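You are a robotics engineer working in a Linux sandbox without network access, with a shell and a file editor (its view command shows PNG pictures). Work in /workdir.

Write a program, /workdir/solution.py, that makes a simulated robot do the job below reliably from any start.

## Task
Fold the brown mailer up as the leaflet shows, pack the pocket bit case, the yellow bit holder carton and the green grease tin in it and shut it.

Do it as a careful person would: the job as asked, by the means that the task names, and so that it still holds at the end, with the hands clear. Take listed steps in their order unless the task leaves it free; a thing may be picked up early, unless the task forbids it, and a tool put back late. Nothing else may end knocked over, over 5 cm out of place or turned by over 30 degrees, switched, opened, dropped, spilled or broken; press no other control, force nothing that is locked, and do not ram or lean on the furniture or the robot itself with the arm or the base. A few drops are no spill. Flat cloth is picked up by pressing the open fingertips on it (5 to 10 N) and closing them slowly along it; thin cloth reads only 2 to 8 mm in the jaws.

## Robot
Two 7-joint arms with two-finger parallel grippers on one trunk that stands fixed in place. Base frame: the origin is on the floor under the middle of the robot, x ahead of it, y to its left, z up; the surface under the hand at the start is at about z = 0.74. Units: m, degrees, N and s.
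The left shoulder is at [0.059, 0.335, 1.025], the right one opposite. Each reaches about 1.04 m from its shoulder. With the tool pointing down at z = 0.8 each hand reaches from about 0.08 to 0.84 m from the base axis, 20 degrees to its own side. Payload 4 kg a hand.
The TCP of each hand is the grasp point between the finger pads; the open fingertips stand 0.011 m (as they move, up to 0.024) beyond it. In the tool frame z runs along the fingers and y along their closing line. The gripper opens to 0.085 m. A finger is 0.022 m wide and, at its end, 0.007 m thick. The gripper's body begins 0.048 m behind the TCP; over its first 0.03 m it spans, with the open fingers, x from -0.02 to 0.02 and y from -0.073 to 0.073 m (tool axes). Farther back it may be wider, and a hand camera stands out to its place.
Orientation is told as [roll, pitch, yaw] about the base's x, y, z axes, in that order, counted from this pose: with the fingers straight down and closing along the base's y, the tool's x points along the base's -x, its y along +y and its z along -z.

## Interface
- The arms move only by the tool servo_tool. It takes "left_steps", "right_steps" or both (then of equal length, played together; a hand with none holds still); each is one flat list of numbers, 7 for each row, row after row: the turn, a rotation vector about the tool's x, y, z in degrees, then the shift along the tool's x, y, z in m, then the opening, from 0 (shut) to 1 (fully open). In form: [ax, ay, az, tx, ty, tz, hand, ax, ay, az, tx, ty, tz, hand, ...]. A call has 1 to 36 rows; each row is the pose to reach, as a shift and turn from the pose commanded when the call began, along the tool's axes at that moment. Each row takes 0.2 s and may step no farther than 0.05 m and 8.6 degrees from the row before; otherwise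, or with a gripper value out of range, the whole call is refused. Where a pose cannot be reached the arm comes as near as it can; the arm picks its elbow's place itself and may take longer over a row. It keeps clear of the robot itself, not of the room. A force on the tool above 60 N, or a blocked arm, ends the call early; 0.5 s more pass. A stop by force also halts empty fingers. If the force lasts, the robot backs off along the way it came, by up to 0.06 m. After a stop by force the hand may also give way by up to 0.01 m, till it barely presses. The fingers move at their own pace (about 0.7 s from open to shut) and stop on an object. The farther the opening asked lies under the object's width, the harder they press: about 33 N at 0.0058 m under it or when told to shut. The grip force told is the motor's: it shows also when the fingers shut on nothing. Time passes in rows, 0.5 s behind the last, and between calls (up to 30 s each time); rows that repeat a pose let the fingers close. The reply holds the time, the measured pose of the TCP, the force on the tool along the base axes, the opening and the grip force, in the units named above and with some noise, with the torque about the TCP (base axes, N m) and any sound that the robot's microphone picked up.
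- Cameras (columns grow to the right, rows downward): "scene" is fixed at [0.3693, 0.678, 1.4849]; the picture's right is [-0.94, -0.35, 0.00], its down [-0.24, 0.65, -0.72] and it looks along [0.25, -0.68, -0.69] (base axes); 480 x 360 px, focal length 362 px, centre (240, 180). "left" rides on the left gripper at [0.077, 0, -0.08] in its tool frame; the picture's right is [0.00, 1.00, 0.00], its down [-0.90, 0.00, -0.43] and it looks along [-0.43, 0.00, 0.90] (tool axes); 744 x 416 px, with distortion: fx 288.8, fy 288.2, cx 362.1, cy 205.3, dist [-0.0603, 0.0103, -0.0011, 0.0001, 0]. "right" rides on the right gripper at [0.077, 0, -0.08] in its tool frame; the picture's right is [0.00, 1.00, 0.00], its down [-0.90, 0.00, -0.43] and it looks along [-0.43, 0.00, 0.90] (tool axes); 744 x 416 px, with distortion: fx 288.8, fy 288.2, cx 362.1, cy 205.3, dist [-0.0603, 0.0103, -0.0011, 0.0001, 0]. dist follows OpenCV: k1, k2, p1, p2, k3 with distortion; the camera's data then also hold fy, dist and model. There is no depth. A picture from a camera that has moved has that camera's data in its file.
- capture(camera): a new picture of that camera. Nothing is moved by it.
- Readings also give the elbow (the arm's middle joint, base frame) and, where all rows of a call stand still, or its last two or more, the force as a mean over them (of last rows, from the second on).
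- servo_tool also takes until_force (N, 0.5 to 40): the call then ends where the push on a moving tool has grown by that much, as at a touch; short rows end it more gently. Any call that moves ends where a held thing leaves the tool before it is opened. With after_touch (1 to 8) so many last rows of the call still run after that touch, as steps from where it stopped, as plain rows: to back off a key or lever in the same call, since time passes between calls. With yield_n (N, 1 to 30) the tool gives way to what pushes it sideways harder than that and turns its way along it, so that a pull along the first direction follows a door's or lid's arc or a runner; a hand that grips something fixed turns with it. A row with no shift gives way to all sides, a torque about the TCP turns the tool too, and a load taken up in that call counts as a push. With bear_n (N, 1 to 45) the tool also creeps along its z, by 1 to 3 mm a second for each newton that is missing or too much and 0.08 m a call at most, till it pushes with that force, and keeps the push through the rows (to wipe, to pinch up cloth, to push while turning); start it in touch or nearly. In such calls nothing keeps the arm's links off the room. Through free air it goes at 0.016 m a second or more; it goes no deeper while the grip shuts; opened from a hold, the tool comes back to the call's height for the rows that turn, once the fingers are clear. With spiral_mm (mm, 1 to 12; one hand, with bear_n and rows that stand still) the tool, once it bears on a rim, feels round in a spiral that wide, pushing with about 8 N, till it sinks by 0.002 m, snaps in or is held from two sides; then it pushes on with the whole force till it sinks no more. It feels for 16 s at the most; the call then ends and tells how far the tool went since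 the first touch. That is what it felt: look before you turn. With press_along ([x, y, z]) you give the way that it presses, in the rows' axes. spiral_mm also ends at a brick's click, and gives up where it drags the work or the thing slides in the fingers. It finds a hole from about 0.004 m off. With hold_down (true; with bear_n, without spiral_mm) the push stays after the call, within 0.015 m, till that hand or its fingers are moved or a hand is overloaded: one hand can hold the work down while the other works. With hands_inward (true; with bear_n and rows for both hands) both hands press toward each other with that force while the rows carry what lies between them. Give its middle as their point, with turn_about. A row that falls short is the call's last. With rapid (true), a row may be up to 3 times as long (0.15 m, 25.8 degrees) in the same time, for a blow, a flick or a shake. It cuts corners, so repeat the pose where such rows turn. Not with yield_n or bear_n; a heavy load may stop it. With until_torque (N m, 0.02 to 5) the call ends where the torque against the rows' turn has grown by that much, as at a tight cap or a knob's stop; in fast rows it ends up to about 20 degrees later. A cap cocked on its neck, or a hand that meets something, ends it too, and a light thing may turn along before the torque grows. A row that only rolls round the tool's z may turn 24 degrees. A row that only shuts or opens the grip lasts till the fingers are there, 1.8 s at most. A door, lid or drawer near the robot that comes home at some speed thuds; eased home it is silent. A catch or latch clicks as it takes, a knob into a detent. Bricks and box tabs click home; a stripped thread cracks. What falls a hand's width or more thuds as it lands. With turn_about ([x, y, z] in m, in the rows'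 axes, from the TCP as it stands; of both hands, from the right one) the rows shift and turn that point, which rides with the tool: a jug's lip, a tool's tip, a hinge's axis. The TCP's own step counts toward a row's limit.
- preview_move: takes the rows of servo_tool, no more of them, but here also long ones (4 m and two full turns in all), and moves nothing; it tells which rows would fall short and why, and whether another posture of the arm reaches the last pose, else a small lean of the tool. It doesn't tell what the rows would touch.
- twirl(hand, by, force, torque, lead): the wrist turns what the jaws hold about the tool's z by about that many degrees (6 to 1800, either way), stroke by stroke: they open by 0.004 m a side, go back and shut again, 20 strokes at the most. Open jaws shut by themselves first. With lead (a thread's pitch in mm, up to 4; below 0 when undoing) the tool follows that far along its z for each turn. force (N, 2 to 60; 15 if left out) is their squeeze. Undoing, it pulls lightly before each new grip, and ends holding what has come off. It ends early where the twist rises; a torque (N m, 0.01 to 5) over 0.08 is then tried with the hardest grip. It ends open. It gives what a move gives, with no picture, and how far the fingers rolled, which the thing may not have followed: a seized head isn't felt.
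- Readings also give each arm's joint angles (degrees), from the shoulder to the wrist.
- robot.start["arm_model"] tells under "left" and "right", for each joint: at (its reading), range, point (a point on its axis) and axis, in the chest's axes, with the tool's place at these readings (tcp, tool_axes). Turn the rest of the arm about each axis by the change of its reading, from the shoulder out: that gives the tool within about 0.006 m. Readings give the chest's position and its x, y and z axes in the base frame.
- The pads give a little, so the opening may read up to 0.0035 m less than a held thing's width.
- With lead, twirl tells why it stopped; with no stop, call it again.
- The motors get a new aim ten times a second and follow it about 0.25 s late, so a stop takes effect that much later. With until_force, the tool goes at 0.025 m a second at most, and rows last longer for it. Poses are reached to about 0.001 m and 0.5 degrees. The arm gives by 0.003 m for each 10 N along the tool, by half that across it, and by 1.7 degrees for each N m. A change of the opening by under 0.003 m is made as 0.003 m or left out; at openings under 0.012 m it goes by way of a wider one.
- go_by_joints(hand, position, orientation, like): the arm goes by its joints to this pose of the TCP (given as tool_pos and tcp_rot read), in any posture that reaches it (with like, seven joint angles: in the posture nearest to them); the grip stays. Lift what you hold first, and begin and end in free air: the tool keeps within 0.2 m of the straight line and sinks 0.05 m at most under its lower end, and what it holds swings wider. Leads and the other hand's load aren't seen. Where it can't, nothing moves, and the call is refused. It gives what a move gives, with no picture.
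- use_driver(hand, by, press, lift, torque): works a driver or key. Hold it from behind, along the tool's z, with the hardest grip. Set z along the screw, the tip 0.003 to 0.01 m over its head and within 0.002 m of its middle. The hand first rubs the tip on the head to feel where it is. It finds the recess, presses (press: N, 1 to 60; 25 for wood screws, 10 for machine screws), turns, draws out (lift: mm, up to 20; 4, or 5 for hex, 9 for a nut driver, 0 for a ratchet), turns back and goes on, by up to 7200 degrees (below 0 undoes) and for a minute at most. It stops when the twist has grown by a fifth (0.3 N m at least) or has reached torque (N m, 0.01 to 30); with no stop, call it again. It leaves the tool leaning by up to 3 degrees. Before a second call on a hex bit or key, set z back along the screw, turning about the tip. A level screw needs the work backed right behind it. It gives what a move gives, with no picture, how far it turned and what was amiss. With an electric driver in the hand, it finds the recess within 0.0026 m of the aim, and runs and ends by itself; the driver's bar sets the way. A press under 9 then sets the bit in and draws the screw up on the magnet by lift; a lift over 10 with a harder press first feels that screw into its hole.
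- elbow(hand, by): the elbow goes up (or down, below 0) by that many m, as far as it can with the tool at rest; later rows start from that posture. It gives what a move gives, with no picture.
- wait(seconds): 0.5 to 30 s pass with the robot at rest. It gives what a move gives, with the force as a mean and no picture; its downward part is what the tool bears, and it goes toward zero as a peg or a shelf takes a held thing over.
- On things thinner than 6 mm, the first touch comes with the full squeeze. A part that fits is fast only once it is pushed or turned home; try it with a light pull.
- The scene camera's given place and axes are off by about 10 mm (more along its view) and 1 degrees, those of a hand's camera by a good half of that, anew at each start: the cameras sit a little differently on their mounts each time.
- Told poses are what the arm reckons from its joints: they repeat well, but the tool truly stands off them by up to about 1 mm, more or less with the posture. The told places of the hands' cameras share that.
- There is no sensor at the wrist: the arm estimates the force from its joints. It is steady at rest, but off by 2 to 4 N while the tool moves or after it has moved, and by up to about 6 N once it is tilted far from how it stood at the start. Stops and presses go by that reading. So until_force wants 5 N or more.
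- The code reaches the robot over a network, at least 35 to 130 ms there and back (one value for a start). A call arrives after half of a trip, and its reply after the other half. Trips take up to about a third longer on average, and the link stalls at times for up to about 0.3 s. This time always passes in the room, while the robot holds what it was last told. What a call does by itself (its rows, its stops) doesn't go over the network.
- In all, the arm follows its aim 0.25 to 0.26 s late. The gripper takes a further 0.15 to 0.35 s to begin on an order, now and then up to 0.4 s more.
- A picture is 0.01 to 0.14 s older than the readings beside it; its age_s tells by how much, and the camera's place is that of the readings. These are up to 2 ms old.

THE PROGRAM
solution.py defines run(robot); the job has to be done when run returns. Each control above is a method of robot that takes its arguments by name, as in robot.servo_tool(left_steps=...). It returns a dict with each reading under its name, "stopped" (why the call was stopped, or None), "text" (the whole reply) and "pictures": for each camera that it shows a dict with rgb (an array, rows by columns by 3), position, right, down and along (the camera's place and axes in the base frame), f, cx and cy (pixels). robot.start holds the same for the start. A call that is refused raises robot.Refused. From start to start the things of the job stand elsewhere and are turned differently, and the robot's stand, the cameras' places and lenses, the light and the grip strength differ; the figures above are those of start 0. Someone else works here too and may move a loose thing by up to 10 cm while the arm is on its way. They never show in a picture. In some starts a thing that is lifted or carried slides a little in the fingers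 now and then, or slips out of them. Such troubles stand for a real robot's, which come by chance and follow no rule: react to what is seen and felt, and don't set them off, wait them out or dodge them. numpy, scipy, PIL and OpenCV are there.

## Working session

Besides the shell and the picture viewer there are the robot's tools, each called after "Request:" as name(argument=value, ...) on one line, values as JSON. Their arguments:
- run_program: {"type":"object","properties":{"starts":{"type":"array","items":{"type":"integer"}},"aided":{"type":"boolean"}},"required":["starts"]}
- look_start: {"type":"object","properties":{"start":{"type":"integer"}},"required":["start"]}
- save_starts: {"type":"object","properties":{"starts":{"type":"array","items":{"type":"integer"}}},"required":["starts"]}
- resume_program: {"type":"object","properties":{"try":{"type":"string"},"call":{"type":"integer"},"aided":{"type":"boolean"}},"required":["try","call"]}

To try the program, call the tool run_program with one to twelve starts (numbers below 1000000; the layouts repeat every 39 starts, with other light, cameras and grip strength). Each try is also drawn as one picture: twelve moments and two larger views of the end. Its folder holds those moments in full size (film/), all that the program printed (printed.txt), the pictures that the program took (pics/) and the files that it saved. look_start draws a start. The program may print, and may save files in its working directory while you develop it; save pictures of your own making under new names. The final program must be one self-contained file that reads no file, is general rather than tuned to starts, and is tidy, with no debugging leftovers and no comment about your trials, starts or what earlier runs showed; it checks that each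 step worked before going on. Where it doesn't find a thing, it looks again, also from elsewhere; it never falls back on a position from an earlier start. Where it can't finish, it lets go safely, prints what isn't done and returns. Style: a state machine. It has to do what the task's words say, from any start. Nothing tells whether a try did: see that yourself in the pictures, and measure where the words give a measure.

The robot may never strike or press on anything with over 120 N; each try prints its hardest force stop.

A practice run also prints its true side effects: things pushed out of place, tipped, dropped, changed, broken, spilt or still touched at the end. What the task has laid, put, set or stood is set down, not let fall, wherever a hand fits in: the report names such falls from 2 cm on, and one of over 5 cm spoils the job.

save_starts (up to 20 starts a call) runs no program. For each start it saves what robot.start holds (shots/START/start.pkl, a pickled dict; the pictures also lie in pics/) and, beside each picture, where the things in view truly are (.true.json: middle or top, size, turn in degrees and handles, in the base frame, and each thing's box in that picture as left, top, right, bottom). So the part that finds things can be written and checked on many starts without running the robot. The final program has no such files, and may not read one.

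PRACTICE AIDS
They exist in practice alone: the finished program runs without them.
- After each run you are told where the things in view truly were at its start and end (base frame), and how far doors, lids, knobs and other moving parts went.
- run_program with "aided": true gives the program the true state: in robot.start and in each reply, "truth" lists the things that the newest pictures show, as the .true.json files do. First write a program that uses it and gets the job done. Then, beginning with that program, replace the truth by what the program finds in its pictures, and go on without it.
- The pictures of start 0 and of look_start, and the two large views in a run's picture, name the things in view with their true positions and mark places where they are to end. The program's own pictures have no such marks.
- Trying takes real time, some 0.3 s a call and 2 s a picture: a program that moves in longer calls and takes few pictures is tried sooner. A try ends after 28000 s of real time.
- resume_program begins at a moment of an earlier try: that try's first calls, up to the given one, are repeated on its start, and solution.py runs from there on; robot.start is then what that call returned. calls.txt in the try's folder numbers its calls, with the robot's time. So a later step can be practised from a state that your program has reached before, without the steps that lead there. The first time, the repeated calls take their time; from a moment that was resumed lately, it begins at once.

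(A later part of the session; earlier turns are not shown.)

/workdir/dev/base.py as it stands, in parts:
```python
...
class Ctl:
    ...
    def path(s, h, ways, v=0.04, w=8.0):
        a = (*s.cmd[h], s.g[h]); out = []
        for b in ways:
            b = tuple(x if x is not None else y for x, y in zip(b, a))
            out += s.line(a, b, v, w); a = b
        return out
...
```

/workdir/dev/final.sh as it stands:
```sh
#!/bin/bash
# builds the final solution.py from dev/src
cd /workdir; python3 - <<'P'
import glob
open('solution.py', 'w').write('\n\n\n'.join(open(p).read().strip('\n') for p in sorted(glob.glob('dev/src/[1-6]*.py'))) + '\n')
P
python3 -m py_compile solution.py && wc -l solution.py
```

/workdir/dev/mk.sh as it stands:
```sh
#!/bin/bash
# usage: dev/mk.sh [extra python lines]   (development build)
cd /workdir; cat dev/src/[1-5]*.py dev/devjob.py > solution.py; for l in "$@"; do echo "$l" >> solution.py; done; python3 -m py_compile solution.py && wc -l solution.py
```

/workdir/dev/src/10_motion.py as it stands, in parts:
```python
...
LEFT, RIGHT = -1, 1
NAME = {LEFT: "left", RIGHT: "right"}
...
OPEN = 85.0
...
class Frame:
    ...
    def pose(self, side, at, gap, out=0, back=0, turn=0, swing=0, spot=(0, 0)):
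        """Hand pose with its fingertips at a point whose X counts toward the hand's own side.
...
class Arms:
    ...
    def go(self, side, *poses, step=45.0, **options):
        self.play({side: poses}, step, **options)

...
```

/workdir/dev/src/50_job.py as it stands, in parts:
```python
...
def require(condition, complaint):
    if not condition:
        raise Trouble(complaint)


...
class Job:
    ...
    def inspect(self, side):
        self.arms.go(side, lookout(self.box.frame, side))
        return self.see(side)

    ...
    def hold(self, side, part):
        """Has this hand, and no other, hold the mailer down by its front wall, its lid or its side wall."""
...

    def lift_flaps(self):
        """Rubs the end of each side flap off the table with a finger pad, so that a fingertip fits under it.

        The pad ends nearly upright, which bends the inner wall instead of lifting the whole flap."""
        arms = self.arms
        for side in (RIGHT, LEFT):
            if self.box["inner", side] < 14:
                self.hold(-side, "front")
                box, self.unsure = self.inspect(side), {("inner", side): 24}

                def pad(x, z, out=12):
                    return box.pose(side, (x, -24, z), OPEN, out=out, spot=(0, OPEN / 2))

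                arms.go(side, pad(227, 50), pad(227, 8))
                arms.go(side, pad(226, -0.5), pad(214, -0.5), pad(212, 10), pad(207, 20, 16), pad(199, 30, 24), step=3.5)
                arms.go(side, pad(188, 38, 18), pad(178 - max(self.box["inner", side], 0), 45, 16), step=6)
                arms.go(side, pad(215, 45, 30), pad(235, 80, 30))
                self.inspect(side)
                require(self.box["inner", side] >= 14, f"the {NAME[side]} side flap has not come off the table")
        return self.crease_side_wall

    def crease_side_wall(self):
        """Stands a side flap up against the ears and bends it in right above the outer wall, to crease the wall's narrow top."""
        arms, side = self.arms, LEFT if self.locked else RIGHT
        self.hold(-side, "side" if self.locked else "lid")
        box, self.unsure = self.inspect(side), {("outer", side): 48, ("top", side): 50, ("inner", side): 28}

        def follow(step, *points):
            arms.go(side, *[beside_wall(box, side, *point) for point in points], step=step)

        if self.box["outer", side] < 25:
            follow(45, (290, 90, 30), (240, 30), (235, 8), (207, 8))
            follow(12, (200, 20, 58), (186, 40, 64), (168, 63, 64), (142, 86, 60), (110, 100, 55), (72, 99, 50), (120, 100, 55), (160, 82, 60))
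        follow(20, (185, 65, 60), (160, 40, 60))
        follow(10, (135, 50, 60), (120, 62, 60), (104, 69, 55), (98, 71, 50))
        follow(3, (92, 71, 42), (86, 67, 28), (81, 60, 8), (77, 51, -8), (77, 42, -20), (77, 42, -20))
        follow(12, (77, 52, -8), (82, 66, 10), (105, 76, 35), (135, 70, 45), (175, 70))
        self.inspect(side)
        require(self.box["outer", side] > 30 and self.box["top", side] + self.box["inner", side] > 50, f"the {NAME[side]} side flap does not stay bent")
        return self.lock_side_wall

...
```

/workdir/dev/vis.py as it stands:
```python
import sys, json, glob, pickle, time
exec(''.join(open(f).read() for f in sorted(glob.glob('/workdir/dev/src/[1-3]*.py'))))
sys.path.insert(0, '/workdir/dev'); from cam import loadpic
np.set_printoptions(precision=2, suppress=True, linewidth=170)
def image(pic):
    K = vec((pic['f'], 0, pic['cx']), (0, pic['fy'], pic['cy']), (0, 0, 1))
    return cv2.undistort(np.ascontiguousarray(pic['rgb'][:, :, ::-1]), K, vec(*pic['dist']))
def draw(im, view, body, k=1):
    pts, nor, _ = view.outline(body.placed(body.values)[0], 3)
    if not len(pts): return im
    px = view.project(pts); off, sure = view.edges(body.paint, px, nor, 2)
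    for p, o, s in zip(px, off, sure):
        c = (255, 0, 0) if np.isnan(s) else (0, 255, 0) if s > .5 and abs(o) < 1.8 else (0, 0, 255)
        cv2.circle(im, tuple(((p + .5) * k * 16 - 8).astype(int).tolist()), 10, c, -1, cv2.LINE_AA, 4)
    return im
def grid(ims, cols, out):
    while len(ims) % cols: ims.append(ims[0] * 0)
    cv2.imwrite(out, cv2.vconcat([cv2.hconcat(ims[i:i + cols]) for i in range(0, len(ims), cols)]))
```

```bash
cd /workdir && cat dev/src/10*.py; cat dev/sum.py; cat dev/x9.py; cat dev/x10.py; cat /tmp/e.py
```

```text
"""Folds the mailer up, packs the bit case, the grease tin and the carton in it, and shuts it.

Job is the state machine. It sees by fitting models of the things to the hand cameras' pictures.
Lengths are in mm, angles in degrees and forces in N.
"""
import itertools
import re
from contextlib import suppress

import cv2
import numpy as np
from scipy.spatial.transform import Rotation

LEFT, RIGHT = -1, 1
NAME = {LEFT: "left", RIGHT: "right"}
TABLE = 740.0
CARD = 2.8
OPEN = 85.0
POSTURE = [-36, 19, -38, 99, 12, 67, 130]
DOWN = np.diag([-1.0, 1.0, -1.0])


class Trouble(Exception):
    """A step did not work."""


def vec(*values):
    return np.array(values, float)


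def rot(axis, degrees):
    return Rotation.from_euler(axis, degrees, degrees=True).as_matrix()


def sin(degrees):
    return np.sin(np.radians(degrees))


def cos(degrees):
    return np.cos(np.radians(degrees))


def wrap(degrees):
    return (degrees + 180) % 360 - 180


def tip_depth(gap):
    """How far the fingertips stand beyond the TCP at this opening."""
    return 24.3 - 57.15 * (1 - np.sqrt(1 - (gap / 114.3 - 0.0924) ** 2))


class Frame:
    """A frame on the table: X to the right, Y away from the robot, z up."""

    def __init__(self, x, y, yaw):
        self.x, self.y, self.yaw = x, y, yaw
        self.origin, self.axes = vec(x, y, TABLE), rot("z", yaw)

    def point(self, *local):
        return self.origin + self.axes @ vec(*local)

    def local(self, point):
        return (np.asarray(point) - self.origin) @ self.axes

    def pose(self, side, at, gap, out=0, back=0, turn=0, swing=0, spot=(0, 0)):
        """Hand pose with its fingertips at a point whose X counts toward the hand's own side.

        The upright hand has its camera toward the front. It is turned (camera inward at 90),
        leant outward, leant back and swung about the vertical, in that order. The spot
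        (toward the camera, along the closing line toward the hand's own side) picks the
        point of the fingertips that is placed."""
        axes = (self.axes @ rot("z", side * swing) @ rot("x", -back) @ rot("y", side * out)
                @ rot("z", 90 - side * turn) @ DOWN)
        tip = vec(spot[0], -side * spot[1], tip_depth(gap))
        return self.point(side * at[0], at[1], at[2]) - axes @ tip, axes, gap


class Arms:
    """Moves both hands through poses (TCP, tool axes, opening) given in the base frame."""

    def __init__(self, robot):
        self.robot, self.reply = robot, robot.start
        self.aim, self.clicks = {}, 0
        for side in NAME:
            gap = self.gap(side)
            self.aim[side] = (*self.measured(side), 0.0 if gap < 4 else min(gap, OPEN))

    def measured(self, side):
        name = NAME[side]
        return 1000 * vec(*self.reply[name + "_tool_pos"]), rot("xyz", self.reply[name + "_tcp_rot"]) @ DOWN

    def gap(self, side):
        return 1000 * self.reply[NAME[side] + "_width"]

    def gripping(self, side):
        return self.reply[NAME[side] + "_finger_force"] > 2

    def sync(self, side):
        self.aim[side] = (*self.measured(side), self.aim[side][2])

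    def rows(self, side, poses, step):
        rows, (p0, r0, g0) = [], self.aim[side]
        for p1, r1, g1 in poses:
            turn = Rotation.from_matrix(r0.T @ r1).as_rotvec()
            count = int(np.ceil(max(np.linalg.norm(p1 - p0) / step, np.degrees(np.linalg.norm(turn)) / 8.3, 1) - 1e-6))
            for part in np.arange(1, count + 1) / count:
                rows.append((p0 + part * (p1 - p0), r0 @ Rotation.from_rotvec(part * turn).as_matrix(), g0 + part * (g1 - g0)))
            p0, r0, g0 = p1, r1, g1
        return rows

    def play(self, paths, step=45.0, carrying=False, **options):
        """Runs the paths of one or both hands together, no farther than step in a row."""
        rows = {side: self.rows(side, poses, step) for side, poses in paths.items()}
        count = max(map(len, rows.values()))
        rows = {side: (path + path[-1:] * count)[:count] for side, path in rows.items()}
        for first in range(0, count, 36):
            steps = {}
            for side, path in rows.items():
                p0, r0, _ = self.aim[side]
                steps[NAME[side] + "_steps"] = [
                    round(float(value), 6) for p, r, gap in path[first:first + 36]
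                    for value in (*Rotation.from_matrix(r0.T @ r).as_rotvec(degrees=True), *(p - p0) @ r0 / 1000, gap / OPEN)]
            self.reply = self.robot.servo_tool(**steps, **options)
            lines = self.reply["text"].split("\n")
            self.clicks += any("heard" in line and "click" in line for line in lines)
            ended = self.reply["stopped"] or next((line for line in lines if "out of reach" in line), None)
            for side, path in rows.items():
                self.aim[side] = path[first:first + 36][-1]
                if ended or "bear_n" in options:
                    self.sync(side)
            if ended and "held thing" in ended and not carrying:
                done = first + int((re.findall(r"row (\d+)", ended) or [1])[0]) - 1
                return self.play({side: path[min(done, count - 1):] for side, path in rows.items()}, step, **options)
            if ended:
                raise Trouble(ended)

    def go(self, side, *poses, step=45.0, **options):
        self.play({side: poses}, step, **options)

    def arc(self, side, pose, first, last, by=6):
        """Follows a pose that depends on an angle."""
        self.go(side, *map(pose, np.linspace(first, last, int(abs(last - first) / by) + 2)))

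    def jump(self, side, pose):
        """Goes to a pose by the joints, into the posture from which all the folds can be reached."""
        position, axes, _ = pose
        self.reply = self.robot.go_by_joints(hand=NAME[side], position=(position / 1000).tolist(), like=POSTURE,
                                             orientation=Rotation.from_matrix(axes @ DOWN).as_euler("xyz", degrees=True).tolist())
        self.sync(side)
        self.go(side, pose)

    def shifted(self, side, shift, gap=None):
        p, r, now = self.aim[side]
        return p + shift, r, now if gap is None else gap

    def grip(self, side, gap):
        self.go(side, self.shifted(side, 0, gap))

    def bear(self, side, poses, force, **options):
        """Runs a path while the hand presses down."""
        self.go(side, *poses, step=12, bear_n=force, press_along=[float(value) for value in -self.aim[side][1][2]], **options)

    def press(self, side, force):
        """Presses down and keeps pressing while the other hand works."""
        self.bear(side, [self.aim[side]] * 6, force, hold_down=True)

    def withdraw(self, side, shift):
        """Takes a hand that may be pressing into free air."""
        self.go(side, self.shifted(side, vec(*shift)), step=25)
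        self.sync(side)

    def wait(self, seconds):
        self.reply = self.robot.wait(seconds=seconds)


# usage: sum.py RUN  -> per start: troubles, large vision errors, final state
import sys,glob,pickle,re,numpy as np
exec(open('/workdir/dev/vis.py').read()); exec(open('/workdir/dev/devjob.py').read().split('EDGES')[0])
for run in sorted(glob.glob('/workdir/runs/%03d_start*'%int(sys.argv[1]))):
    try: T=open(run+'/log.txt').read().split('\n'); L=pickle.load(open(run+'/log.pkl','rb'))
    except Exception as e: print(run,e); continue
    st=[l for l in T if l.startswith('==')]; s=int(run.split('start')[1]); k=L['calls'][-1]['known']
    line=f"{s}(L{s%39}) last {st[-1].split()[1]} t{L['calls'][-1]['reply']['t']:.0f}"
    if k:
        m=k['brown mailer']; f=Frame(1000*m['centre'][0],1000*m['centre'][1],m['yaw'])
        line+=' '+' '.join(f"{i.paint[0]}{f.local(1000*vec(*k[i.name]['centre'])).round().astype(int).tolist()}" for i in items() if i.name in k).replace(', ',' ')
        line+=' '+' '.join(f"{short(v)}{k['brown mailer '+n]['now']:.0f}" for n,v in SHORT.items() if short(v) in('L','T','lw','rw','lo','ro'))
    print(line)
    for l in T:
        m=re.search(r'err (\S+) (\S+) (\S+) \|',l)
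        if 'TROUBLE' in l or 'nudge' in l or 'LOST' in l or (m and max(abs(float(m[1])),abs(float(m[2])),2*abs(float(m[3])))>3.5): print('   ',l[:220])
def run(robot):
    arms, side, box = Arms(robot), RIGHT, Frame(505, 7, -93)
    def pad(x, z, out=12): return box.pose(side, (x, -24, z), OPEN, out=out, spot=(0, OPEN / 2))
    def show(tag):
        t = arms.reply['truth']; t = t.get('things', t) if isinstance(t, dict) else t
        k = {x['name']: x for x in t}
        print(tag, [k.get('brown mailer right ' + n, {}).get('now') for n in ('outer wall', 'wall top', 'inner wall')], k.get('brown mailer', {}).get('centre'), arms.reply['right_force'])
    arms.go(side, pad(227, 50), pad(227, 8)); show('before')
    arms.go(side, pad(226, -0.5), pad(214, -0.5), pad(212, 10), pad(207, 20, 16), pad(199, 30, 24), step=3.5); show('mid')
    arms.go(side, pad(188, 38, 18), pad(178 - 13.5, 45, 16), step=6); show('end')
    arms.go(side, pad(215, 45, 30), pad(235, 80, 30)); show('rest')
def truth(reply):
    t = reply['truth']; t = t.get('things', t) if isinstance(t, dict) else t
    return {x['name']: x for x in t}
def run(robot):
    arms, side = Arms(robot), SIDE
    known = truth(robot.capture(camera=NAME[side])); m = known['brown mailer']
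    box = Frame(1000 * m['centre'][0], 1000 * m['centre'][1], m['yaw'])
    def show(tag):
        known.update(truth(arms.reply)); m = known['brown mailer']
        print(tag, *[round(known[f'brown mailer {NAME[side]} ' + n]['now']) for n in ('outer wall', 'wall top', 'inner wall')], '|', *(box.local(1000 * vec(*m['centre']))[:2].round()), m['yaw'], '|', *(vec(*arms.reply[NAME[side] + '_force']) @ box.axes).round()[[0, 2]])
    def follow(step, *points, fine=False):
        for part in ([[p] for p in points] if fine else [points]):
            arms.go(side, *[beside_wall(box, side, *p) for p in part], step=step); show(part[-1])
    experiment(**locals())
SIDE = LEFT
def experiment(follow, **_):
    follow(45, (290, 90, 30), (240, 30), (235, 8), (207, 8))
    follow(10, (200, 20, 58), (180, 25, 62), (160, 35, 62), (135, 50, 60), (120, 62, 60), (104, 69, 55), (98, 71, 50), fine=True)
    follow(3, (92, 71, 42), (86, 67, 28), (81, 60, 8), (77, 51, -8), (77, 42, -20), (77, 42, -20), fine=True)
    follow(12, (77, 52, -8), (82, 66, 10), (105, 76, 35), (135, 70, 45), (175, 70))
```

```bash
cd /workdir && for r in runs/057_start* runs/05[4-9]_start* runs/06[0-9]_start*; do [ -f $r/log.txt ] && echo "$(basename $r): $(grep -E 'lift_flaps|crease_side_wall' $r/log.txt | grep -oE '\| .*' | grep -E '[rl]i' | tr '\n' ' ')"; done | sort -u | cut -c1-260
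```

```text
054_start21: | lfe85-5 ri14+0 | lfe85-5 li26-0 | lfe85-5 rbe86-6 ro48-2 rt51-5 ri21+6 | lfe85-5 lbe89-9 lo48-0 lt45+3 li28-2 
054_start25: | rw0+4 ri22+0 | T1+5 li28-1 | rbe86-6 ro48-2 rt48-1 ri23+2 | lfe85-5 lbe89-8 lo47+2 lt42+2 li31-3 
054_start37: 
054_start4: | T1+5 rw0+5 ri25+0 | T1+4 li28+0 | rbe86-5 ro48-2 rt44+3 ri26-3 | lfe89-9 lbe89-8 lo48-1 lt41+2 li30-2 
055_start21: 
056_start21: 
057_start117: | F89+32 lfe86-6 rfe84-4 ri24+2 | F89+32 lfe86-6 li28-1 rfe84-4 | F87+35 lfe86-6 rfe84-4 rbe86-5 ro48-1 rt46+1 ri26-0 | lfe86-6 lbe89-7 lo48-1 lt41+3 li30-3 
057_start119: | rfe84-4 ri25+1 | li28-0 rfe84-4 | rfe84-4 rbe86-5 ro48-2 rt44-1 ri26+2 | lfe89-9 lbe89-7 lo48-0 lt44+3 li30-3 
057_start122: | F89+33 lfe86-6 lbe75+5 ri23+0 | F89+34 lfe86-6 lbe75+5 li28-2 | F86+36 lfe86-6 lbe75+5 rbe85-5 ro48-2 rt46-1 ri25+0 | lfe89-9 lbe89-9 lo48-1 lt43+8 li30-8 
057_start124: | F89+12 T1+4 rw0+4 ri25+1 | F89+12 T1+4 li26-1 rbe76+4 | F86+15 rbe85-5 ro48-2 rt45+0 ri26-0 | lfe89-9 lbe89-8 lo48-1 lt43+1 li28-0 
057_start127: | F89+18 rbe76+4 ri22-1 | F89+18 li27-3 rbe76+4 | F86+21 rbe85-5 ro48-3 rt49-2 ri24+2 | lfe85-5 lbe89-9 lo48-1 lt42+1 li29-2 
057_start128: | F89+27 lbe74+5 ri23-0 | F89+27 lbe74+5 li24-1 | F87+30 lbe74+5 rbe86-6 ro48-2 rt46-3 ri24+2 | lfe85-5 lbe89-9 lo48+1 lt44+3 li27-2 
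057_start130: | ri25+1 | li25-0 | rbe86-5 ro48-2 rt45-3 ri26+4 | lfe89-9 lbe89-8 lo49-0 lt44+4 li26-4 
057_start148: | F89+13 ri21+0 | F89+13 li26-2 | F86+17 lbe75+4 rbe86-5 ro49-2 rt49-4 ri22+3 | lbe76+4 lo6-9 lt-0+31 li28-11 | lbe76+4 lo6-7 lt-0+31 li28-11 | lbe76+4 lo6-7 lt-0+31 li28-11 | lbe76+5 lo9-5 lt-0+28 li33-21 | lbe76+5 lt-0+28 li33-20 | lbe76+5 lt-0
057_start25: | T1+4 lfe85-5 rw0+5 ri24+1 | T1+6 lfe85-5 li26+0 | lfe85-5 rbe86-6 ro48-2 rt46+1 ri26-0 | lfe89-9 lbe89-8 lo48+2 lt44+3 li28-3 
057_start37: | F89+29 ri22-0 | F89+29 li26-0 | F86+32 rbe85-5 ro48-2 rt48-3 ri23+2 | lfe89-9 lbe89-9 lo48-1 lt44+3 li28-3 
058_start148: 
059_start148: 
060_start148: | ri22-1 | li26-1 | rbe86-5 ro49-2 rt48-6 ri22+5 | lfe85-5 lbe89-9 lo48+0 lt45+3 li27-1 
060_start157: | F89+4 T1+5 rw0+4 ri22-1 | T1+6 li26-1 | rbe85-4 ro49-3 rt47-3 ri23+3 | lfe89-9 lbe89-7 lo48-1 lt44+3 li28-3 
060_start162: | ri24-0 | li27+0 | rbe87-6 ro49-2 rt46-1 ri25-0 | lfe89-9 lbe89-8 lo48-1 lt42+7 li29-9 
060_start164: | ri25+1 | li27-1 | rbe87-6 ro48-2 rt45-2 ri26+2 | lfe85-5 lbe89-7 lo48-1 lt42+1 li29-1 
060_start165: | rfe84-4 rw0+4 ri24+0 | T1+5 li27-0 rfe84-4 | rfe84-4 rbe86-6 ro48-2 rt45-2 ri24+3 | lfe89-9 lbe89-7 lo48-1 lt42+4 li28-3 
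060_start168: | T1+4 lfe84-4 rw0+4 ri15+1 | T1+6 lfe84-4 lw1+4 li27-1 | lfe84-4 lw-0+4 rbe87-6 ro48-2 rt48-0 ri24+1 | lfe85-5 lbe89-7 lo48-0 lt43+4 li29-4 
060_start170: | ri21+1 | T1+7 lw-0+5 li25+0 | lbe76+4 lw0+5 rbe86-5 ro48-2 rt50-3 ri22+3 | lfe85-5 lbe89-9 lo48-1 lt46+5 li27-4 
060_start172: | rbe79-21 ri23+0 | li26-1 rbe79-21 | rbe86-27 ro49-2 rt47-1 ri24+1 | lfe89-9 lbe89-9 lo48-1 lt44+2 li28-2 
060_start173: | ri21-0 | T1+4 li25-0 | rbe86-4 ro49-3 rt48-4 ri22+4 | lfe89-9 lbe89-9 lo48-0 lt45+2 li26-1 
060_start174: | ri24+1 | li27-1 | rbe86-5 ro49-2 rt47-3 ri25+3 | lfe89-9 lbe89-7 lo48-1 lt44+3 li29-2 
060_start175: | rfe85-5 ri24+1 | li25+0 rfe85-5 | rfe85-5 rbe87-5 ro48-2 rt46-1 ri25+1 | lfe89-9 lbe89-7 lo48-0 lt44+1 li27+0 
060_start183: | rw0+4 ri23-1 | li27-1 | rbe86-5 ro49-3 rt48-3 ri24+3 | lfe85-5 lbe89-9 lo48-1 lt44+1 li29-4 
062_start218: | ri23-0 | lw-0+5 li27-1 
062_start230: 
```

```bash
cd /workdir && cp -r dev/src dev/src_069 && python3 - <<'P'
import sys; sys.path.insert(0,'dev')
p='dev/src/50_job.py'; s=open(p).read()
a=s.index('    def lift_flaps(self):'); b=s.index('    def crease_side_wall(self):')
s=s[:a]+'''    def lift_flaps(self):
        """Rubs the end of each side flap off the table with a finger pad, so that a fingertip fits under it.

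        A crease that is bent too far goes soft, so the first stroke is short and each further one a little longer."""
        arms = self.arms
        for side, stroke in itertools.product((RIGHT, LEFT), range(4)):
            if self.box["inner", side] < 14:
                self.hold(-side, "front")
                box, self.unsure = self.inspect(side), {("inner", side): 20}
                end = 186 - 0.6 * stroke * max(self.box["inner", side], 0)

                def pad(x, z, out=12):
                    return box.pose(side, (x, -24, z), OPEN, out=out, spot=(0, OPEN / 2))

                arms.go(side, pad(227, 50), pad(227, 8))
                arms.go(side, pad(226, -0.5), pad(214, -0.5), pad(212, 10), pad(207, 20, 16), pad(199, 30, 24), step=3.5)
                arms.go(side, pad(188, 38, 18), pad(end, np.interp(end, [178, 186], [45, 40]), 17), step=6)
                arms.go(side, pad(215, 45, 30), pad(235, 80, 30))
                self.inspect(side)
        require(min(self.box["inner", side] for side in NAME) >= 14, "a side flap has not come off the table")
        return self.crease_side_wall

'''+s[b:]
open(p,'w').write(s)
P
dev/mk.sh 'STOP = "pack"' 'STRICT = True'
```

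```text
1356 solution.py
```

Request:
run_program(starts=[218,240,249,269,148,168], aided=true)

```text
start 218: the program ran to its end; ended at 440 s after 222 calls; force stops 0; side effects: mailer right side is still touched; mailer right inner is still touched; picture: runs/072_start218/film.png
truly, at the start (base frame, m): brown mailer middle [0.567, -0.032, 0.741], turned -121.0 degrees; pocket bit case middle [0.618, 0.332, 0.748], turned -62.0 degrees; brown mailer inside top [0.571, -0.034, 0.743], turned -121.0 degrees; yellow bit holder carton middle [0.63, -0.344, 0.748], turned 155.0 degrees; green grease tin middle [0.755, -0.303, 0.748], turned 172.0 degrees; brown mailer right inner wall middle [0.47, -0.197, 0.741], turned to -0.0 degrees (shut 90.0, open 0.0); brown mailer right wall top middle [0.486, -0.17, 0.741], turned to -0.0 degrees (shut 90.0, open 0.0); brown mailer right outer wall middle [0.502, -0.142, 0.741], turned to -0.0 degrees (shut 90.0, open 0.0); brown mailer right back ear middle [0.576, -0.174, 0.741], turned to 0.0 degrees (shut 90.0, open 0.0); brown mailer left front ear middle [0.559, 0.109, 0.741], turned to -0.0 degrees (shut 90.0, open 0.0); brown mailer front wall middle [0.498, 0.009, 0.741], turned to 0.0 degrees (shut 90.0, open 0.0); brown mailer right front ear middle [0.439, -0.093, 0.741], turned to -0.0 degrees (shut 90.0, open 0.0); brown mailer right lid wing middle [0.65, -0.207, 0.741], turned to 0.0 degrees (shut 90.0, open 0.0); orange stubby screwdriver middle [0.529, -0.505, 0.753], turned 7.0 degrees; brown mailer left outer wall middle [0.632, 0.077, 0.741], turned to -0.0 degrees (shut 90.0, open 0.0); brown mailer left wall top middle [0.649, 0.105, 0.741], turned to -0.0 degrees (shut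 90.0, open 0.0)
truly, at the end (base frame, m): brown mailer middle [0.504, 0.011, 0.742], turned -92.0 degrees; pocket bit case middle [0.618, 0.332, 0.748], turned -62.0 degrees; brown mailer inside top [0.508, 0.011, 0.743], turned -92.0 degrees; yellow bit holder carton middle [0.63, -0.344, 0.748], turned 155.0 degrees; green grease tin middle [0.755, -0.303, 0.748], turned 172.0 degrees; brown mailer right wall top middle [0.502, -0.084, 0.799], turned to 94.9 degrees (shut 90.0, open 0.0); brown mailer right front ear middle [0.472, -0.083, 0.769], turned to 89.4 degrees (shut 90.0, open 0.0); brown mailer right outer wall middle [0.502, -0.088, 0.771], turned to 89.6 degrees (shut 90.0, open 0.0); brown mailer right inner wall middle [0.502, -0.081, 0.771], turned to 85.6 degrees (shut 90.0, open 0.0); brown mailer right back ear middle [0.531, -0.085, 0.769], turned to 89.4 degrees (shut 90.0, open 0.0); brown mailer right lid wing middle [0.554, -0.099, 0.85], turned to 0.0 degrees (shut 90.0, open 0.0); brown mailer front wall middle [0.452, 0.012, 0.77], turned to 89.0 degrees (shut 90.0, open 0.0); brown mailer back wall middle [0.556, 0.01, 0.771], turned to 89.0 degrees (shut 90.0, open 0.0); brown mailer lid middle [0.557, 0.009, 0.85], turned to 1.0 degrees (shut 90.0, open 0.0); brown mailer tuck flap middle [0.556, 0.009, 0.925], turned to 1.2 degrees (shut 90.0, open 0.0); brown mailer left lid wing middle [0.56, 0.117, 0.85], turned to 0.1 degrees (shut 90.0, open 0.0)
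truly, parts that move: brown mailer right inner wall turns from 90 (shut) to 0 (open) degrees: -0 at the start, -0 to 110.2 on the way, 85.6 at the end; brown mailer right wall top turns from 90 (shut) to 0 (open) degrees: -0 at the start, -0.7 to 97 on the way, 94.9 at the end; brown mailer right outer wall turns from 90 (shut) to 0 (open) degrees: -0 at the start, -0.1 to 90.4 on the way, 89.6 at the end; brown mailer right back ear turns from 90 (shut) to 0 (open) degrees: 0 at the start, -2.7 to 138.8 on the way, 89.4 at the end; brown mailer left front ear turns from 90 (shut) to 0 (open) degrees: -0 at the start, -58.8 to 149.1 on the way, 89.4 at the end; brown mailer front wall turns from 90 (shut) to 0 (open) degrees: 0 at the start, -1.7 to 155 on the way, 89 at the end; brown mailer right front ear turns from 90 (shut) to 0 (open) degrees: -0 at the start, -58.8 to 146.4 on the way, 89.4 at the end; brown mailer right lid wing turns from 90 (shut) to 0 (open) degrees: 0 at the start, 0 to 0 on the way, 0 at the end
HALT
cpu 10

start 240: the program ran to its end; ended at 59 s after 41 calls; force stops 0; side effects: none; picture: runs/072_start240/film.png
truly, at the start (base frame, m): brown mailer middle [0.54, 0.036, 0.741], turned -69.0 degrees; pocket bit case middle [0.666, 0.309, 0.748], turned 174.0 degrees; brown mailer inside top [0.544, 0.037, 0.743], turned -69.0 degrees; yellow bit holder carton middle [0.559, -0.302, 0.748], turned 168.0 degrees; green grease tin middle [0.717, -0.313, 0.748], turned 19.0 degrees; brown mailer right inner wall middle [0.608, -0.143, 0.741], turned to -0.0 degrees (shut 90.0, open 0.0); brown mailer left outer wall middle [0.494, 0.155, 0.741], turned to -0.0 degrees (shut 90.0, open 0.0); brown mailer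 left back ear middle [0.571, 0.174, 0.741], turned to 0.0 degrees (shut 90.0, open 0.0); brown mailer left wall top middle [0.482, 0.185, 0.741], turned to -0.0 degrees (shut 90.0, open 0.0); brown mailer right wall top middle [0.597, -0.114, 0.741], turned to -0.0 degrees (shut 90.0, open 0.0); brown mailer right front ear middle [0.508, -0.102, 0.741], turned to -0.0 degrees (shut 90.0, open 0.0); brown mailer left inner wall middle [0.471, 0.214, 0.741], turned to -0.0 degrees (shut 90.0, open 0.0); brown mailer left front ear middle [0.424, 0.117, 0.741], turned to -0.0 degrees (shut 90.0, open 0.0); orange stubby screwdriver middle [0.529, -0.505, 0.753], turned 7.0 degrees; brown mailer back wall middle [0.615, 0.065, 0.741], turned to -0.0 degrees (shut 90.0, open 0.0); brown mailer right outer wall middle [0.586, -0.083, 0.741], turned to -0.0 degrees (shut 90.0, open 0.0)
truly, at the end (base frame, m): brown mailer middle [0.54, 0.036, 0.741], turned -69.0 degrees; pocket bit case middle [0.666, 0.309, 0.748], turned 174.0 degrees; brown mailer inside top [0.544, 0.037, 0.743], turned -69.0 degrees; yellow bit holder carton middle [0.603, -0.325, 0.748], turned 168.0 degrees; green grease tin middle [0.717, -0.313, 0.748], turned 19.0 degrees; orange stubby screwdriver middle [0.529, -0.505, 0.753], turned 7.0 degrees; brown mailer right inner wall middle [0.608, -0.143, 0.741], turned to -0.0 degrees (shut 90.0, open 0.0); blue screwdriver middle [0.67, -0.515, 0.753], turned 88.0 degrees; brown mailer right wall top middle [0.597, -0.114, 0.741], turned to -0.0 degrees (shut 90.0, open 0.0); brown mailer right front ear middle [0.508, -0.102, 0.741], turned to -0.0 degrees (shut 90.0, open 0.0); brown mailer right outer wall middle [0.586, -0.083, 0.741],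 turned to -0.0 degrees (shut 90.0, open 0.0); red screwdriver middle [0.675, -0.58, 0.753], turned 94.0 degrees; brown mailer right back ear middle [0.656, -0.046, 0.741], turned to 0.0 degrees (shut 90.0, open 0.0); brown mailer left inner wall middle [0.471, 0.214, 0.741], turned to -0.0 degrees (shut 90.0, open 0.0); brown mailer left wall top middle [0.482, 0.185, 0.741], turned to -0.0 degrees (shut 90.0, open 0.0); brown mailer left outer wall middle [0.494, 0.155, 0.741], turned to -0.0 degrees (shut 90.0, open 0.0)
truly, parts that move: brown mailer right inner wall turns from 90 (shut) to 0 (open) degrees: -0 at the start, -0 to -0 on the way, -0 at the end; brown mailer left outer wall turns from 90 (shut) to 0 (open) degrees: -0 at the start, -0 to -0 on the way, -0 at the end; brown mailer left back ear turns from 90 (shut) to 0 (open) degrees: 0 at the start, 0 to 0 on the way, 0 at the end; brown mailer left wall top turns from 90 (shut) to 0 (open) degrees: -0 at the start, -0 to -0 on the way, -0 at the end; brown mailer right wall top turns from 90 (shut) to 0 (open) degrees: -0 at the start, -0 to -0 on the way, -0 at the end; brown mailer right front ear turns from 90 (shut) to 0 (open) degrees: -0 at the start, -0 to -0 on the way, -0 at the end; brown mailer left inner wall turns from 90 (shut) to 0 (open) degrees: -0 at the start, -0 to -0 on the way, -0 at the end; brown mailer left front ear turns from 90 (shut) to 0 (open) degrees: -0 at the start, -0 to -0 on the way, -0 at the end
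n 25 the yellow bit holder carton has slipped out of the fingers
HALT
cpu 6

start 249: the program ran to its end; ended at 476 s after 240 calls; force stops 0; side effects: mailer right side is still touched; mailer right inner is still touched; picture: runs/072_start249/film.png
truly, at the start (base frame, m): brown mailer middle [0.477, -0.059, 0.741], turned -109.0 degrees; pocket bit case middle [0.637, 0.154, 0.748], turned -140.0 degrees; brown mailer inside top [0.481, -0.06, 0.743], turned -109.0 degrees; yellow bit holder carton middle [0.409, -0.379, 0.748], turned 91.0 degrees; green grease tin middle [0.761, -0.406, 0.748], turned -32.0 degrees; brown mailer left inner wall middle [0.541, 0.121, 0.741], turned to 0.0 degrees (shut 90.0, open 0.0); brown mailer left wall top middle [0.53, 0.092, 0.741], turned to 0.0 degrees (shut 90.0, open 0.0); brown mailer left outer wall middle [0.52, 0.061, 0.741], turned to -0.0 degrees (shut 90.0, open 0.0); brown mailer left front ear middle [0.442, 0.078, 0.742], turned to -0.0 degrees (shut 90.0, open 0.0); brown mailer left back ear middle [0.591, 0.025, 0.742], turned to 0.0 degrees (shut 90.0, open 0.0); brown mailer left lid wing middle [0.664, -0.01, 0.741], turned to 0.0 degrees (shut 90.0, open 0.0); brown mailer front wall middle [0.401, -0.032, 0.742], turned to -0.0 degrees (shut 90.0, open 0.0); brown mailer back wall middle [0.553, -0.086, 0.741], turned to -0.0 degrees (shut 90.0, open 0.0); orange stubby screwdriver middle [0.479, -0.605, 0.753], turned 7.0 degrees; brown mailer lid middle [0.627, -0.112, 0.741], turned to -0.0 degrees (shut 90.0, open 0.0); brown mailer right inner wall middle [0.413, -0.239, 0.742], turned to 0.0 degrees (shut 90.0, open 0.0)
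truly, at the end (base frame, m): brown mailer middle [0.502, 0.002, 0.742], turned -89.0 degrees; pocket bit case middle [0.637, 0.22, 0.748], turned -141.0 degrees; brown mailer inside top [0.506, 0.002, 0.743], turned -89.0 degrees; yellow bit holder carton middle [0.409, -0.379, 0.748], turned 91.0 degrees; green grease tin middle [0.761, -0.406, 0.748], turned -32.0 degrees; brown mailer right wall top middle [0.503, -0.093, 0.799], turned to 94.9 degrees (shut 90.0, open 0.0); brown mailer right front ear middle [0.473, -0.094, 0.769], turned to 89.4 degrees (shut 90.0, open 0.0); brown mailer right outer wall middle [0.503, -0.097, 0.771], turned to 89.6 degrees (shut 90.0, open 0.0); brown mailer right inner wall middle [0.503, -0.09, 0.771], turned to 85.6 degrees (shut 90.0, open 0.0); brown mailer right back ear middle [0.532, -0.093, 0.769], turned to 89.4 degrees (shut 90.0, open 0.0); brown mailer right lid wing middle [0.555, -0.106, 0.85], turned to 0.0 degrees (shut 90.0, open 0.0); brown mailer front wall middle [0.45, 0.001, 0.77], turned to 89.1 degrees (shut 90.0, open 0.0); brown mailer back wall middle [0.553, 0.002, 0.771], turned to 89.1 degrees (shut 90.0, open 0.0); brown mailer lid middle [0.554, 0.002, 0.85], turned to 1.2 degrees (shut 90.0, open 0.0); brown mailer left lid wing middle [0.552, 0.11, 0.85], turned to 0.0 degrees (shut 90.0, open 0.0); brown mailer tuck flap middle [0.553, 0.002, 0.925], turned to 1.2 degrees (shut 90.0, open 0.0)
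truly, parts that move: brown mailer left inner wall turns from 90 (shut) to 0 (open) degrees: 0 at the start, 0 to 110 on the way, 85.2 at the end; brown mailer left wall top turns from 90 (shut) to 0 (open) degrees: 0 at the start, -0.1 to 98.9 on the way, 94 at the end; brown mailer left outer wall turns from 90 (shut) to 0 (open) degrees: -0 at the start, -0.1 to 90.4 on the way, 89.5 at the end; brown mailer left front ear turns from 90 (shut) to 0 (open) degrees: -0 at the start, -68.3 to 150.1 on the way, 89.4 at the end; brown mailer left back ear turns from 90 (shut) to 0 (open) degrees: 0 at the start, -1.2 to 141.3 on the way, 90.1 at the end; brown mailer left lid wing turns from 90 (shut) to 0 (open) degrees: 0 at the start, -0.2 to 1 on the way, 0 at the end; brown mailer front wall turns from 90 (shut) to 0 (open) degrees: -0 at the start, -2 to 157.9 on the way, 89.1 at the end; brown mailer back wall turns from 90 (shut) to 0 (open) degrees: -0 at the start, -1 to 92 on the way, 89.1 at the end
HALT
cpu 9

start 269: the program ran to its end; ended at 480 s after 247 calls; force stops 0; side effects: mailer right side is still touched; mailer right inner is still touched; picture: runs/072_start269/film.png
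truly, at the start (base frame, m): brown mailer middle [0.584, 0.04, 0.741], turned -53.0 degrees; pocket bit case middle [0.59, 0.293, 0.748], turned -69.0 degrees; brown mailer inside top [0.587, 0.043, 0.743], turned -53.0 degrees; yellow bit holder carton middle [0.502, -0.296, 0.748], turned -148.0 degrees; green grease tin middle [0.631, -0.256, 0.748], turned 112.0 degrees; brown mailer left wall top middle [0.487, 0.168, 0.741], turned to -0.0 degrees (shut 90.0, open 0.0); brown mailer left outer wall middle [0.507, 0.142, 0.741], turned to -0.0 degrees (shut 90.0, open 0.0); brown mailer left inner wall middle [0.469, 0.193, 0.741], turned to -0.0 degrees (shut 90.0, open 0.0); brown mailer left back ear middle [0.576, 0.182, 0.741], turned to 0.0 degrees (shut 90.0, open 0.0); brown mailer left front ear middle [0.45, 0.086, 0.741], turned to -0.0 degrees (shut 90.0, open 0.0); brown mailer left lid wing middle [0.646, 0.223, 0.741], turned to 0.0 degrees (shut 90.0, open 0.0); brown mailer back wall middle [0.648, 0.089, 0.741], turned to -0.0 degrees (shut 90.0, open 0.0); brown mailer right front ear middle [0.591, -0.101, 0.741], turned to -0.0 degrees (shut 90.0, open 0.0); brown mailer front wall middle [0.52, -0.008, 0.741], turned to 0.0 degrees (shut 90.0, open 0.0); brown mailer lid middle [0.711, 0.136, 0.741], turned to -0.0 degrees (shut 90.0, open 0.0); brown mailer right wall top middle [0.68, -0.087, 0.741], turned to -0.0 degrees (shut 90.0, open 0.0)
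truly, at the end (base frame, m): brown mailer middle [0.503, 0.003, 0.742], turned -91.0 degrees; pocket bit case middle [0.59, 0.293, 0.748], turned -69.0 degrees; brown mailer inside top [0.507, 0.003, 0.743], turned -91.0 degrees; yellow bit holder carton middle [0.714, -0.343, 0.748], turned -148.0 degrees; green grease tin middle [0.631, -0.256, 0.748], turned 112.0 degrees; brown mailer right wall top middle [0.501, -0.092, 0.799], turned to 94.9 degrees (shut 90.0, open 0.0); brown mailer right front ear middle [0.472, -0.091, 0.769], turned to 89.4 degrees (shut 90.0, open 0.0); brown mailer right inner wall middle [0.501, -0.089, 0.771], turned to 85.6 degrees (shut 90.0, open 0.0); brown mailer right outer wall middle [0.501, -0.095, 0.771], turned to 89.6 degrees (shut 90.0, open 0.0); brown mailer right back ear middle [0.531, -0.092, 0.769], turned to 89.4 degrees (shut 90.0, open 0.0); brown mailer right lid wing middle [0.553, -0.105, 0.85], turned to 0.0 degrees (shut 90.0, open 0.0); brown mailer front wall middle [0.451, 0.004, 0.77], turned to 89.2 degrees (shut 90.0, open 0.0); brown mailer back wall middle [0.554, 0.003, 0.771], turned to 89.4 degrees (shut 90.0, open 0.0); brown mailer lid middle [0.554, 0.003, 0.849], turned to 1.0 degrees (shut 90.0, open 0.0); brown mailer tuck flap middle [0.553, 0.003, 0.925], turned to 1.2 degrees (shut 90.0, open 0.0); brown mailer left lid wing middle [0.556, 0.111, 0.85], turned to 0.0 degrees (shut 90.0, open 0.0)
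truly, parts that move: brown mailer left wall top turns from 90 (shut) to 0 (open) degrees: -0 at the start, -0.1 to 99.3 on the way, 94.1 at the end; brown mailer left outer wall turns from 90 (shut) to 0 (open) degrees: -0 at the start, -0.1 to 90.4 on the way, 89.5 at the end; brown mailer left inner wall turns from 90 (shut) to 0 (open) degrees: -0 at the start, -0 to 109.8 on the way, 85.2 at the end; brown mailer left back ear turns from 90 (shut) to 0 (open) degrees: 0 at the start, -1.2 to 141 on the way, 90 at the end; brown mailer left front ear turns from 90 (shut) to 0 (open) degrees: -0 at the start, -67.9 to 150.2 on the way, 89.4 at the end; brown mailer left lid wing turns from 90 (shut) to 0 (open) degrees: 0 at the start, -0.5 to 1.3 on the way, 0 at the end; brown mailer back wall turns from 90 (shut) to 0 (open) degrees: -0 at the start, -1 to 92.1 on the way, 89.4 at the end; brown mailer right front ear turns from 90 (shut) to 0 (open) degrees: -0 at the start, -67.9 to 144.2 on the way, 89.4 at the end
HALT
cpu 10

start 148: the program ran to its end; ended at 450 s after 239 calls; force stops 0; side effects: mailer right side is still touched; mailer right inner is still touched; picture: runs/072_start148/film.png
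truly, at the start (base frame, m): brown mailer middle [0.616, 0.098, 0.741], turned -73.0 degrees; pocket bit case middle [0.568, 0.465, 0.748], turned -94.0 degrees; brown mailer inside top [0.619, 0.099, 0.743], turned -73.0 degrees; yellow bit holder carton middle [0.74, -0.226, 0.748], turned -27.0 degrees; green grease tin middle [0.804, -0.071, 0.748], turned 131.0 degrees; brown mailer left inner wall middle [0.559, 0.281, 0.741], turned to -0.0 degrees (shut 90.0, open 0.0); brown mailer right front ear middle [0.575, -0.037, 0.741], turned to -0.0 degrees (shut 90.0, open 0.0); brown mailer left wall top middle [0.568, 0.251, 0.741], turned to -0.0 degrees (shut 90.0, open 0.0); brown mailer left front ear middle [0.505, 0.187, 0.741], turned to -0.0 degrees (shut 90.0, open 0.0); brown mailer left outer wall middle [0.578, 0.22, 0.741], turned to -0.0 degrees (shut 90.0, open 0.0); brown mailer right inner wall middle [0.672, -0.085, 0.741], turned to -0.0 degrees (shut 90.0, open 0.0); orange stubby screwdriver middle [0.579, -0.405, 0.753], turned 7.0 degrees; brown mailer right wall top middle [0.663, -0.055, 0.741], turned to -0.0 degrees (shut 90.0, open 0.0); brown mailer right outer wall middle [0.653, -0.024, 0.741], turned to -0.0 degrees (shut 90.0, open 0.0); brown mailer left back ear middle [0.656, 0.234, 0.741], turned to 0.0 degrees (shut 90.0, open 0.0); brown mailer front wall middle [0.539, 0.074, 0.741], turned to 0.0 degrees (shut 90.0, open 0.0)
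truly, at the end (base frame, m): brown mailer middle [0.538, 0.005, 0.742], turned -93.0 degrees; pocket bit case middle [0.568, 0.465, 0.748], turned -94.0 degrees; brown mailer inside top [0.542, 0.004, 0.743], turned -93.0 degrees; yellow bit holder carton middle [0.74, -0.226, 0.748], turned -27.0 degrees; green grease tin middle [0.634, -0.247, 0.748], turned 132.0 degrees; brown mailer right wall top middle [0.534, -0.09, 0.799], turned to 94.9 degrees (shut 90.0, open 0.0); brown mailer right front ear middle [0.504, -0.089, 0.769], turned to 89.4 degrees (shut 90.0, open 0.0); brown mailer right inner wall middle [0.534, -0.087, 0.771], turned to 85.6 degrees (shut 90.0, open 0.0); brown mailer right outer wall middle [0.533, -0.094, 0.771], turned to 89.6 degrees (shut 90.0, open 0.0); brown mailer right back ear middle [0.563, -0.092, 0.769], turned to 89.4 degrees (shut 90.0, open 0.0); brown mailer right lid wing middle [0.585, -0.106, 0.85], turned to 0.0 degrees (shut 90.0, open 0.0); brown mailer front wall middle [0.486, 0.007, 0.77], turned to 89.2 degrees (shut 90.0, open 0.0); brown mailer back wall middle [0.59, 0.002, 0.771], turned to 89.0 degrees (shut 90.0, open 0.0); brown mailer lid middle [0.59, 0.002, 0.849], turned to 1.2 degrees (shut 90.0, open 0.0); brown mailer tuck flap middle [0.589, 0.002, 0.925], turned to 1.3 degrees (shut 90.0, open 0.0); brown mailer left lid wing middle [0.595, 0.11, 0.85], turned to 0.1 degrees (shut 90.0, open 0.0)
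truly, parts that move: brown mailer left inner wall turns from 90 (shut) to 0 (open) degrees: -0 at the start, -0 to 110.4 on the way, 85.3 at the end; brown mailer right front ear turns from 90 (shut) to 0 (open) degrees: -0 at the start, -71.1 to 148.9 on the way, 89.4 at the end; brown mailer left wall top turns from 90 (shut) to 0 (open) degrees: -0 at the start, -0.2 to 99.1 on the way, 94 at the end; brown mailer left front ear turns from 90 (shut) to 0 (open) degrees: -0 at the start, -71.1 to 147 on the way, 89.4 at the end; brown mailer left outer wall turns from 90 (shut) to 0 (open) degrees: -0 at the start, -0.1 to 90.4 on the way, 89.5 at the end; brown mailer right inner wall turns from 90 (shut) to 0 (open) degrees: -0 at the start, -0 to 105.1 on the way, 85.6 at the end; brown mailer right wall top turns from 90 (shut) to 0 (open) degrees: -0 at the start, -0.7 to 99.1 on the way, 94.9 at the end; brown mailer right outer wall turns from 90 (shut) to 0 (open) degrees: -0 at the start, -0.1 to 90.4 on the way, 89.6 at the end
HALT
cpu 11

start 168: the program ran to its end; ended at 440 s after 223 calls; force stops 0; side effects: mailer right side is still touched; mailer right inner is still touched; picture: runs/072_start168/film.png
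truly, at the start (base frame, m): brown mailer middle [0.591, 0.038, 0.741], turned -83.0 degrees; pocket bit case middle [0.758, 0.31, 0.748], turned -80.0 degrees; brown mailer inside top [0.595, 0.039, 0.743], turned -83.0 degrees; yellow bit holder carton middle [0.646, -0.274, 0.748], turned -76.0 degrees; green grease tin middle [0.767, -0.281, 0.748], turned -132.0 degrees; brown mailer right inner wall middle [0.616, -0.151, 0.741], turned to -0.0 degrees (shut 90.0, open 0.0); brown mailer right front ear middle [0.528, -0.088, 0.741], turned to -0.0 degrees (shut 90.0, open 0.0); brown mailer left front ear middle [0.497, 0.145, 0.741], turned to -0.0 degrees (shut 90.0, open 0.0); brown mailer left outer wall middle [0.574, 0.165, 0.741], turned to -0.0 degrees (shut 90.0, open 0.0); brown mailer left wall top middle [0.57, 0.197, 0.741], turned to -0.0 degrees (shut 90.0, open 0.0); brown mailer right wall top middle [0.612, -0.12, 0.741], turned to -0.0 degrees (shut 90.0, open 0.0); brown mailer left inner wall middle [0.566, 0.228, 0.741], turned to -0.0 degrees (shut 90.0, open 0.0); brown mailer right outer wall middle [0.607, -0.088, 0.741], turned to -0.0 degrees (shut 90.0, open 0.0); brown mailer front wall middle [0.511, 0.028, 0.741], turned to 0.0 degrees (shut 90.0, open 0.0); brown mailer left back ear middle [0.654, 0.165, 0.741], turned to 0.0 degrees (shut 90.0, open 0.0); orange stubby screwdriver middle [0.579, -0.455, 0.753], turned 7.0 degrees
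truly, at the end (base frame, m): brown mailer middle [0.544, 0.006, 0.742], turned -93.0 degrees; pocket bit case middle [0.758, 0.31, 0.748], turned -80.0 degrees; brown mailer inside top [0.548, 0.005, 0.743], turned -93.0 degrees; yellow bit holder carton middle [0.646, -0.274, 0.748], turned -76.0 degrees; green grease tin middle [0.767, -0.281, 0.748], turned -132.0 degrees; brown mailer right wall top middle [0.539, -0.089, 0.799], turned to 94.9 degrees (shut 90.0, open 0.0); brown mailer right front ear middle [0.51, -0.088, 0.769], turned to 89.4 degrees (shut 90.0, open 0.0); brown mailer right inner wall middle [0.539, -0.086, 0.771], turned to 85.6 degrees (shut 90.0, open 0.0); brown mailer right outer wall middle [0.539, -0.093, 0.771], turned to 89.6 degrees (shut 90.0, open 0.0); brown mailer right back ear middle [0.568, -0.091, 0.769], turned to 89.4 degrees (shut 90.0, open 0.0); brown mailer right lid wing middle [0.59, -0.105, 0.85], turned to 0.0 degrees (shut 90.0, open 0.0); brown mailer front wall middle [0.493, 0.009, 0.77], turned to 89.2 degrees (shut 90.0, open 0.0); brown mailer back wall middle [0.596, 0.003, 0.771], turned to 89.3 degrees (shut 90.0, open 0.0); brown mailer lid middle [0.596, 0.003, 0.849], turned to 1.0 degrees (shut 90.0, open 0.0); brown mailer tuck flap middle [0.595, 0.003, 0.925], turned to 1.3 degrees (shut 90.0, open 0.0); brown mailer left lid wing middle [0.602, 0.111, 0.85], turned to 0.1 degrees (shut 90.0, open 0.0)
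truly, parts that move: brown mailer right inner wall turns from 90 (shut) to 0 (open) degrees: -0 at the start, -0 to 109.9 on the way, 85.6 at the end; brown mailer right front ear turns from 90 (shut) to 0 (open) degrees: -0 at the start, -68.6 to 145.7 on the way, 89.4 at the end; brown mailer left front ear turns from 90 (shut) to 0 (open) degrees: -0 at the start, -68.6 to 148.6 on the way, 89.4 at the end; brown mailer left outer wall turns from 90 (shut) to 0 (open) degrees: -0 at the start, -0.1 to 90.5 on the way, 89.5 at the end; brown mailer left wall top turns from 90 (shut) to 0 (open) degrees: -0 at the start, -0.1 to 99.3 on the way, 94 at the end; brown mailer right wall top turns from 90 (shut) to 0 (open) degrees: -0 at the start, -0.7 to 97 on the way, 94.9 at the end; brown mailer left inner wall turns from 90 (shut) to 0 (open) degrees: -0 at the start, -0 to 109.8 on the way, 85.3 at the end; brown mailer right outer wall turns from 90 (shut) to 0 (open) degrees: -0 at the start, -0.1 to 90.4 on the way, 89.6 at the end
HALT
cpu 11
```

```bash
cd /workdir && for r in runs/072_start*; do [ -f $r/log.txt ] && echo "$(basename $r): $(grep -E 'lift_flaps|crease_side_wall' $r/log.txt | grep -oE '\| .*' | grep -oE '\b[rl][iot][0-9]+[-+][0-9]+' | tr '\n' ' ')"; done
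```

```text
072_start148: ri20-1 li16-1 ro49-2 rt50-5 ri21+4 lo48-1 lt50-2 li22+4 
072_start168: ri18+1 li18-2 ro48-2 rt48-1 ri25+2 lo49-1 lt51-4 li19+7 
072_start218: ri18-0 li17-2 ro49-2 rt51-7 ri21+7 lo49-1 lt49-2 li22+4 
072_start240: 
072_start249: ri20-1 li22-3 ro49-2 rt49-6 ri21+6 lo49-2 lt47-4 li24+4 
072_start269: ri14-1 ri16-1 li18-2 ro48-2 rt48-2 ri25+2 lo49-1 lt51-5 li20+5 
```

```bash
cd /workdir && python3 - <<'P'
p='dev/src/50_job.py'; s=open(p).read()
s=s.replace('''            if self.box["inner", side] < 14:
                self.hold(-side, "front")''','''            if self.box["inner", side] < 15:
                self.hold(-side, "front")''')
s=s.replace('for side in NAME) >= 14, "a side flap','for side in NAME) > 13, "a side flap')
open(p,'w').write(s)
P
dev/final.sh; cp solution.py dev/solution_073.py; python3 -c "
print([(s, s%39) for s in (274,279,281,286,288,290,293,296,299,304,308,310)])"
```

```text
1239 solution.py
[(274, 1), (279, 6), (281, 8), (286, 13), (288, 15), (290, 17), (293, 20), (296, 23), (299, 26), (304, 31), (308, 35), (310, 37)]
```

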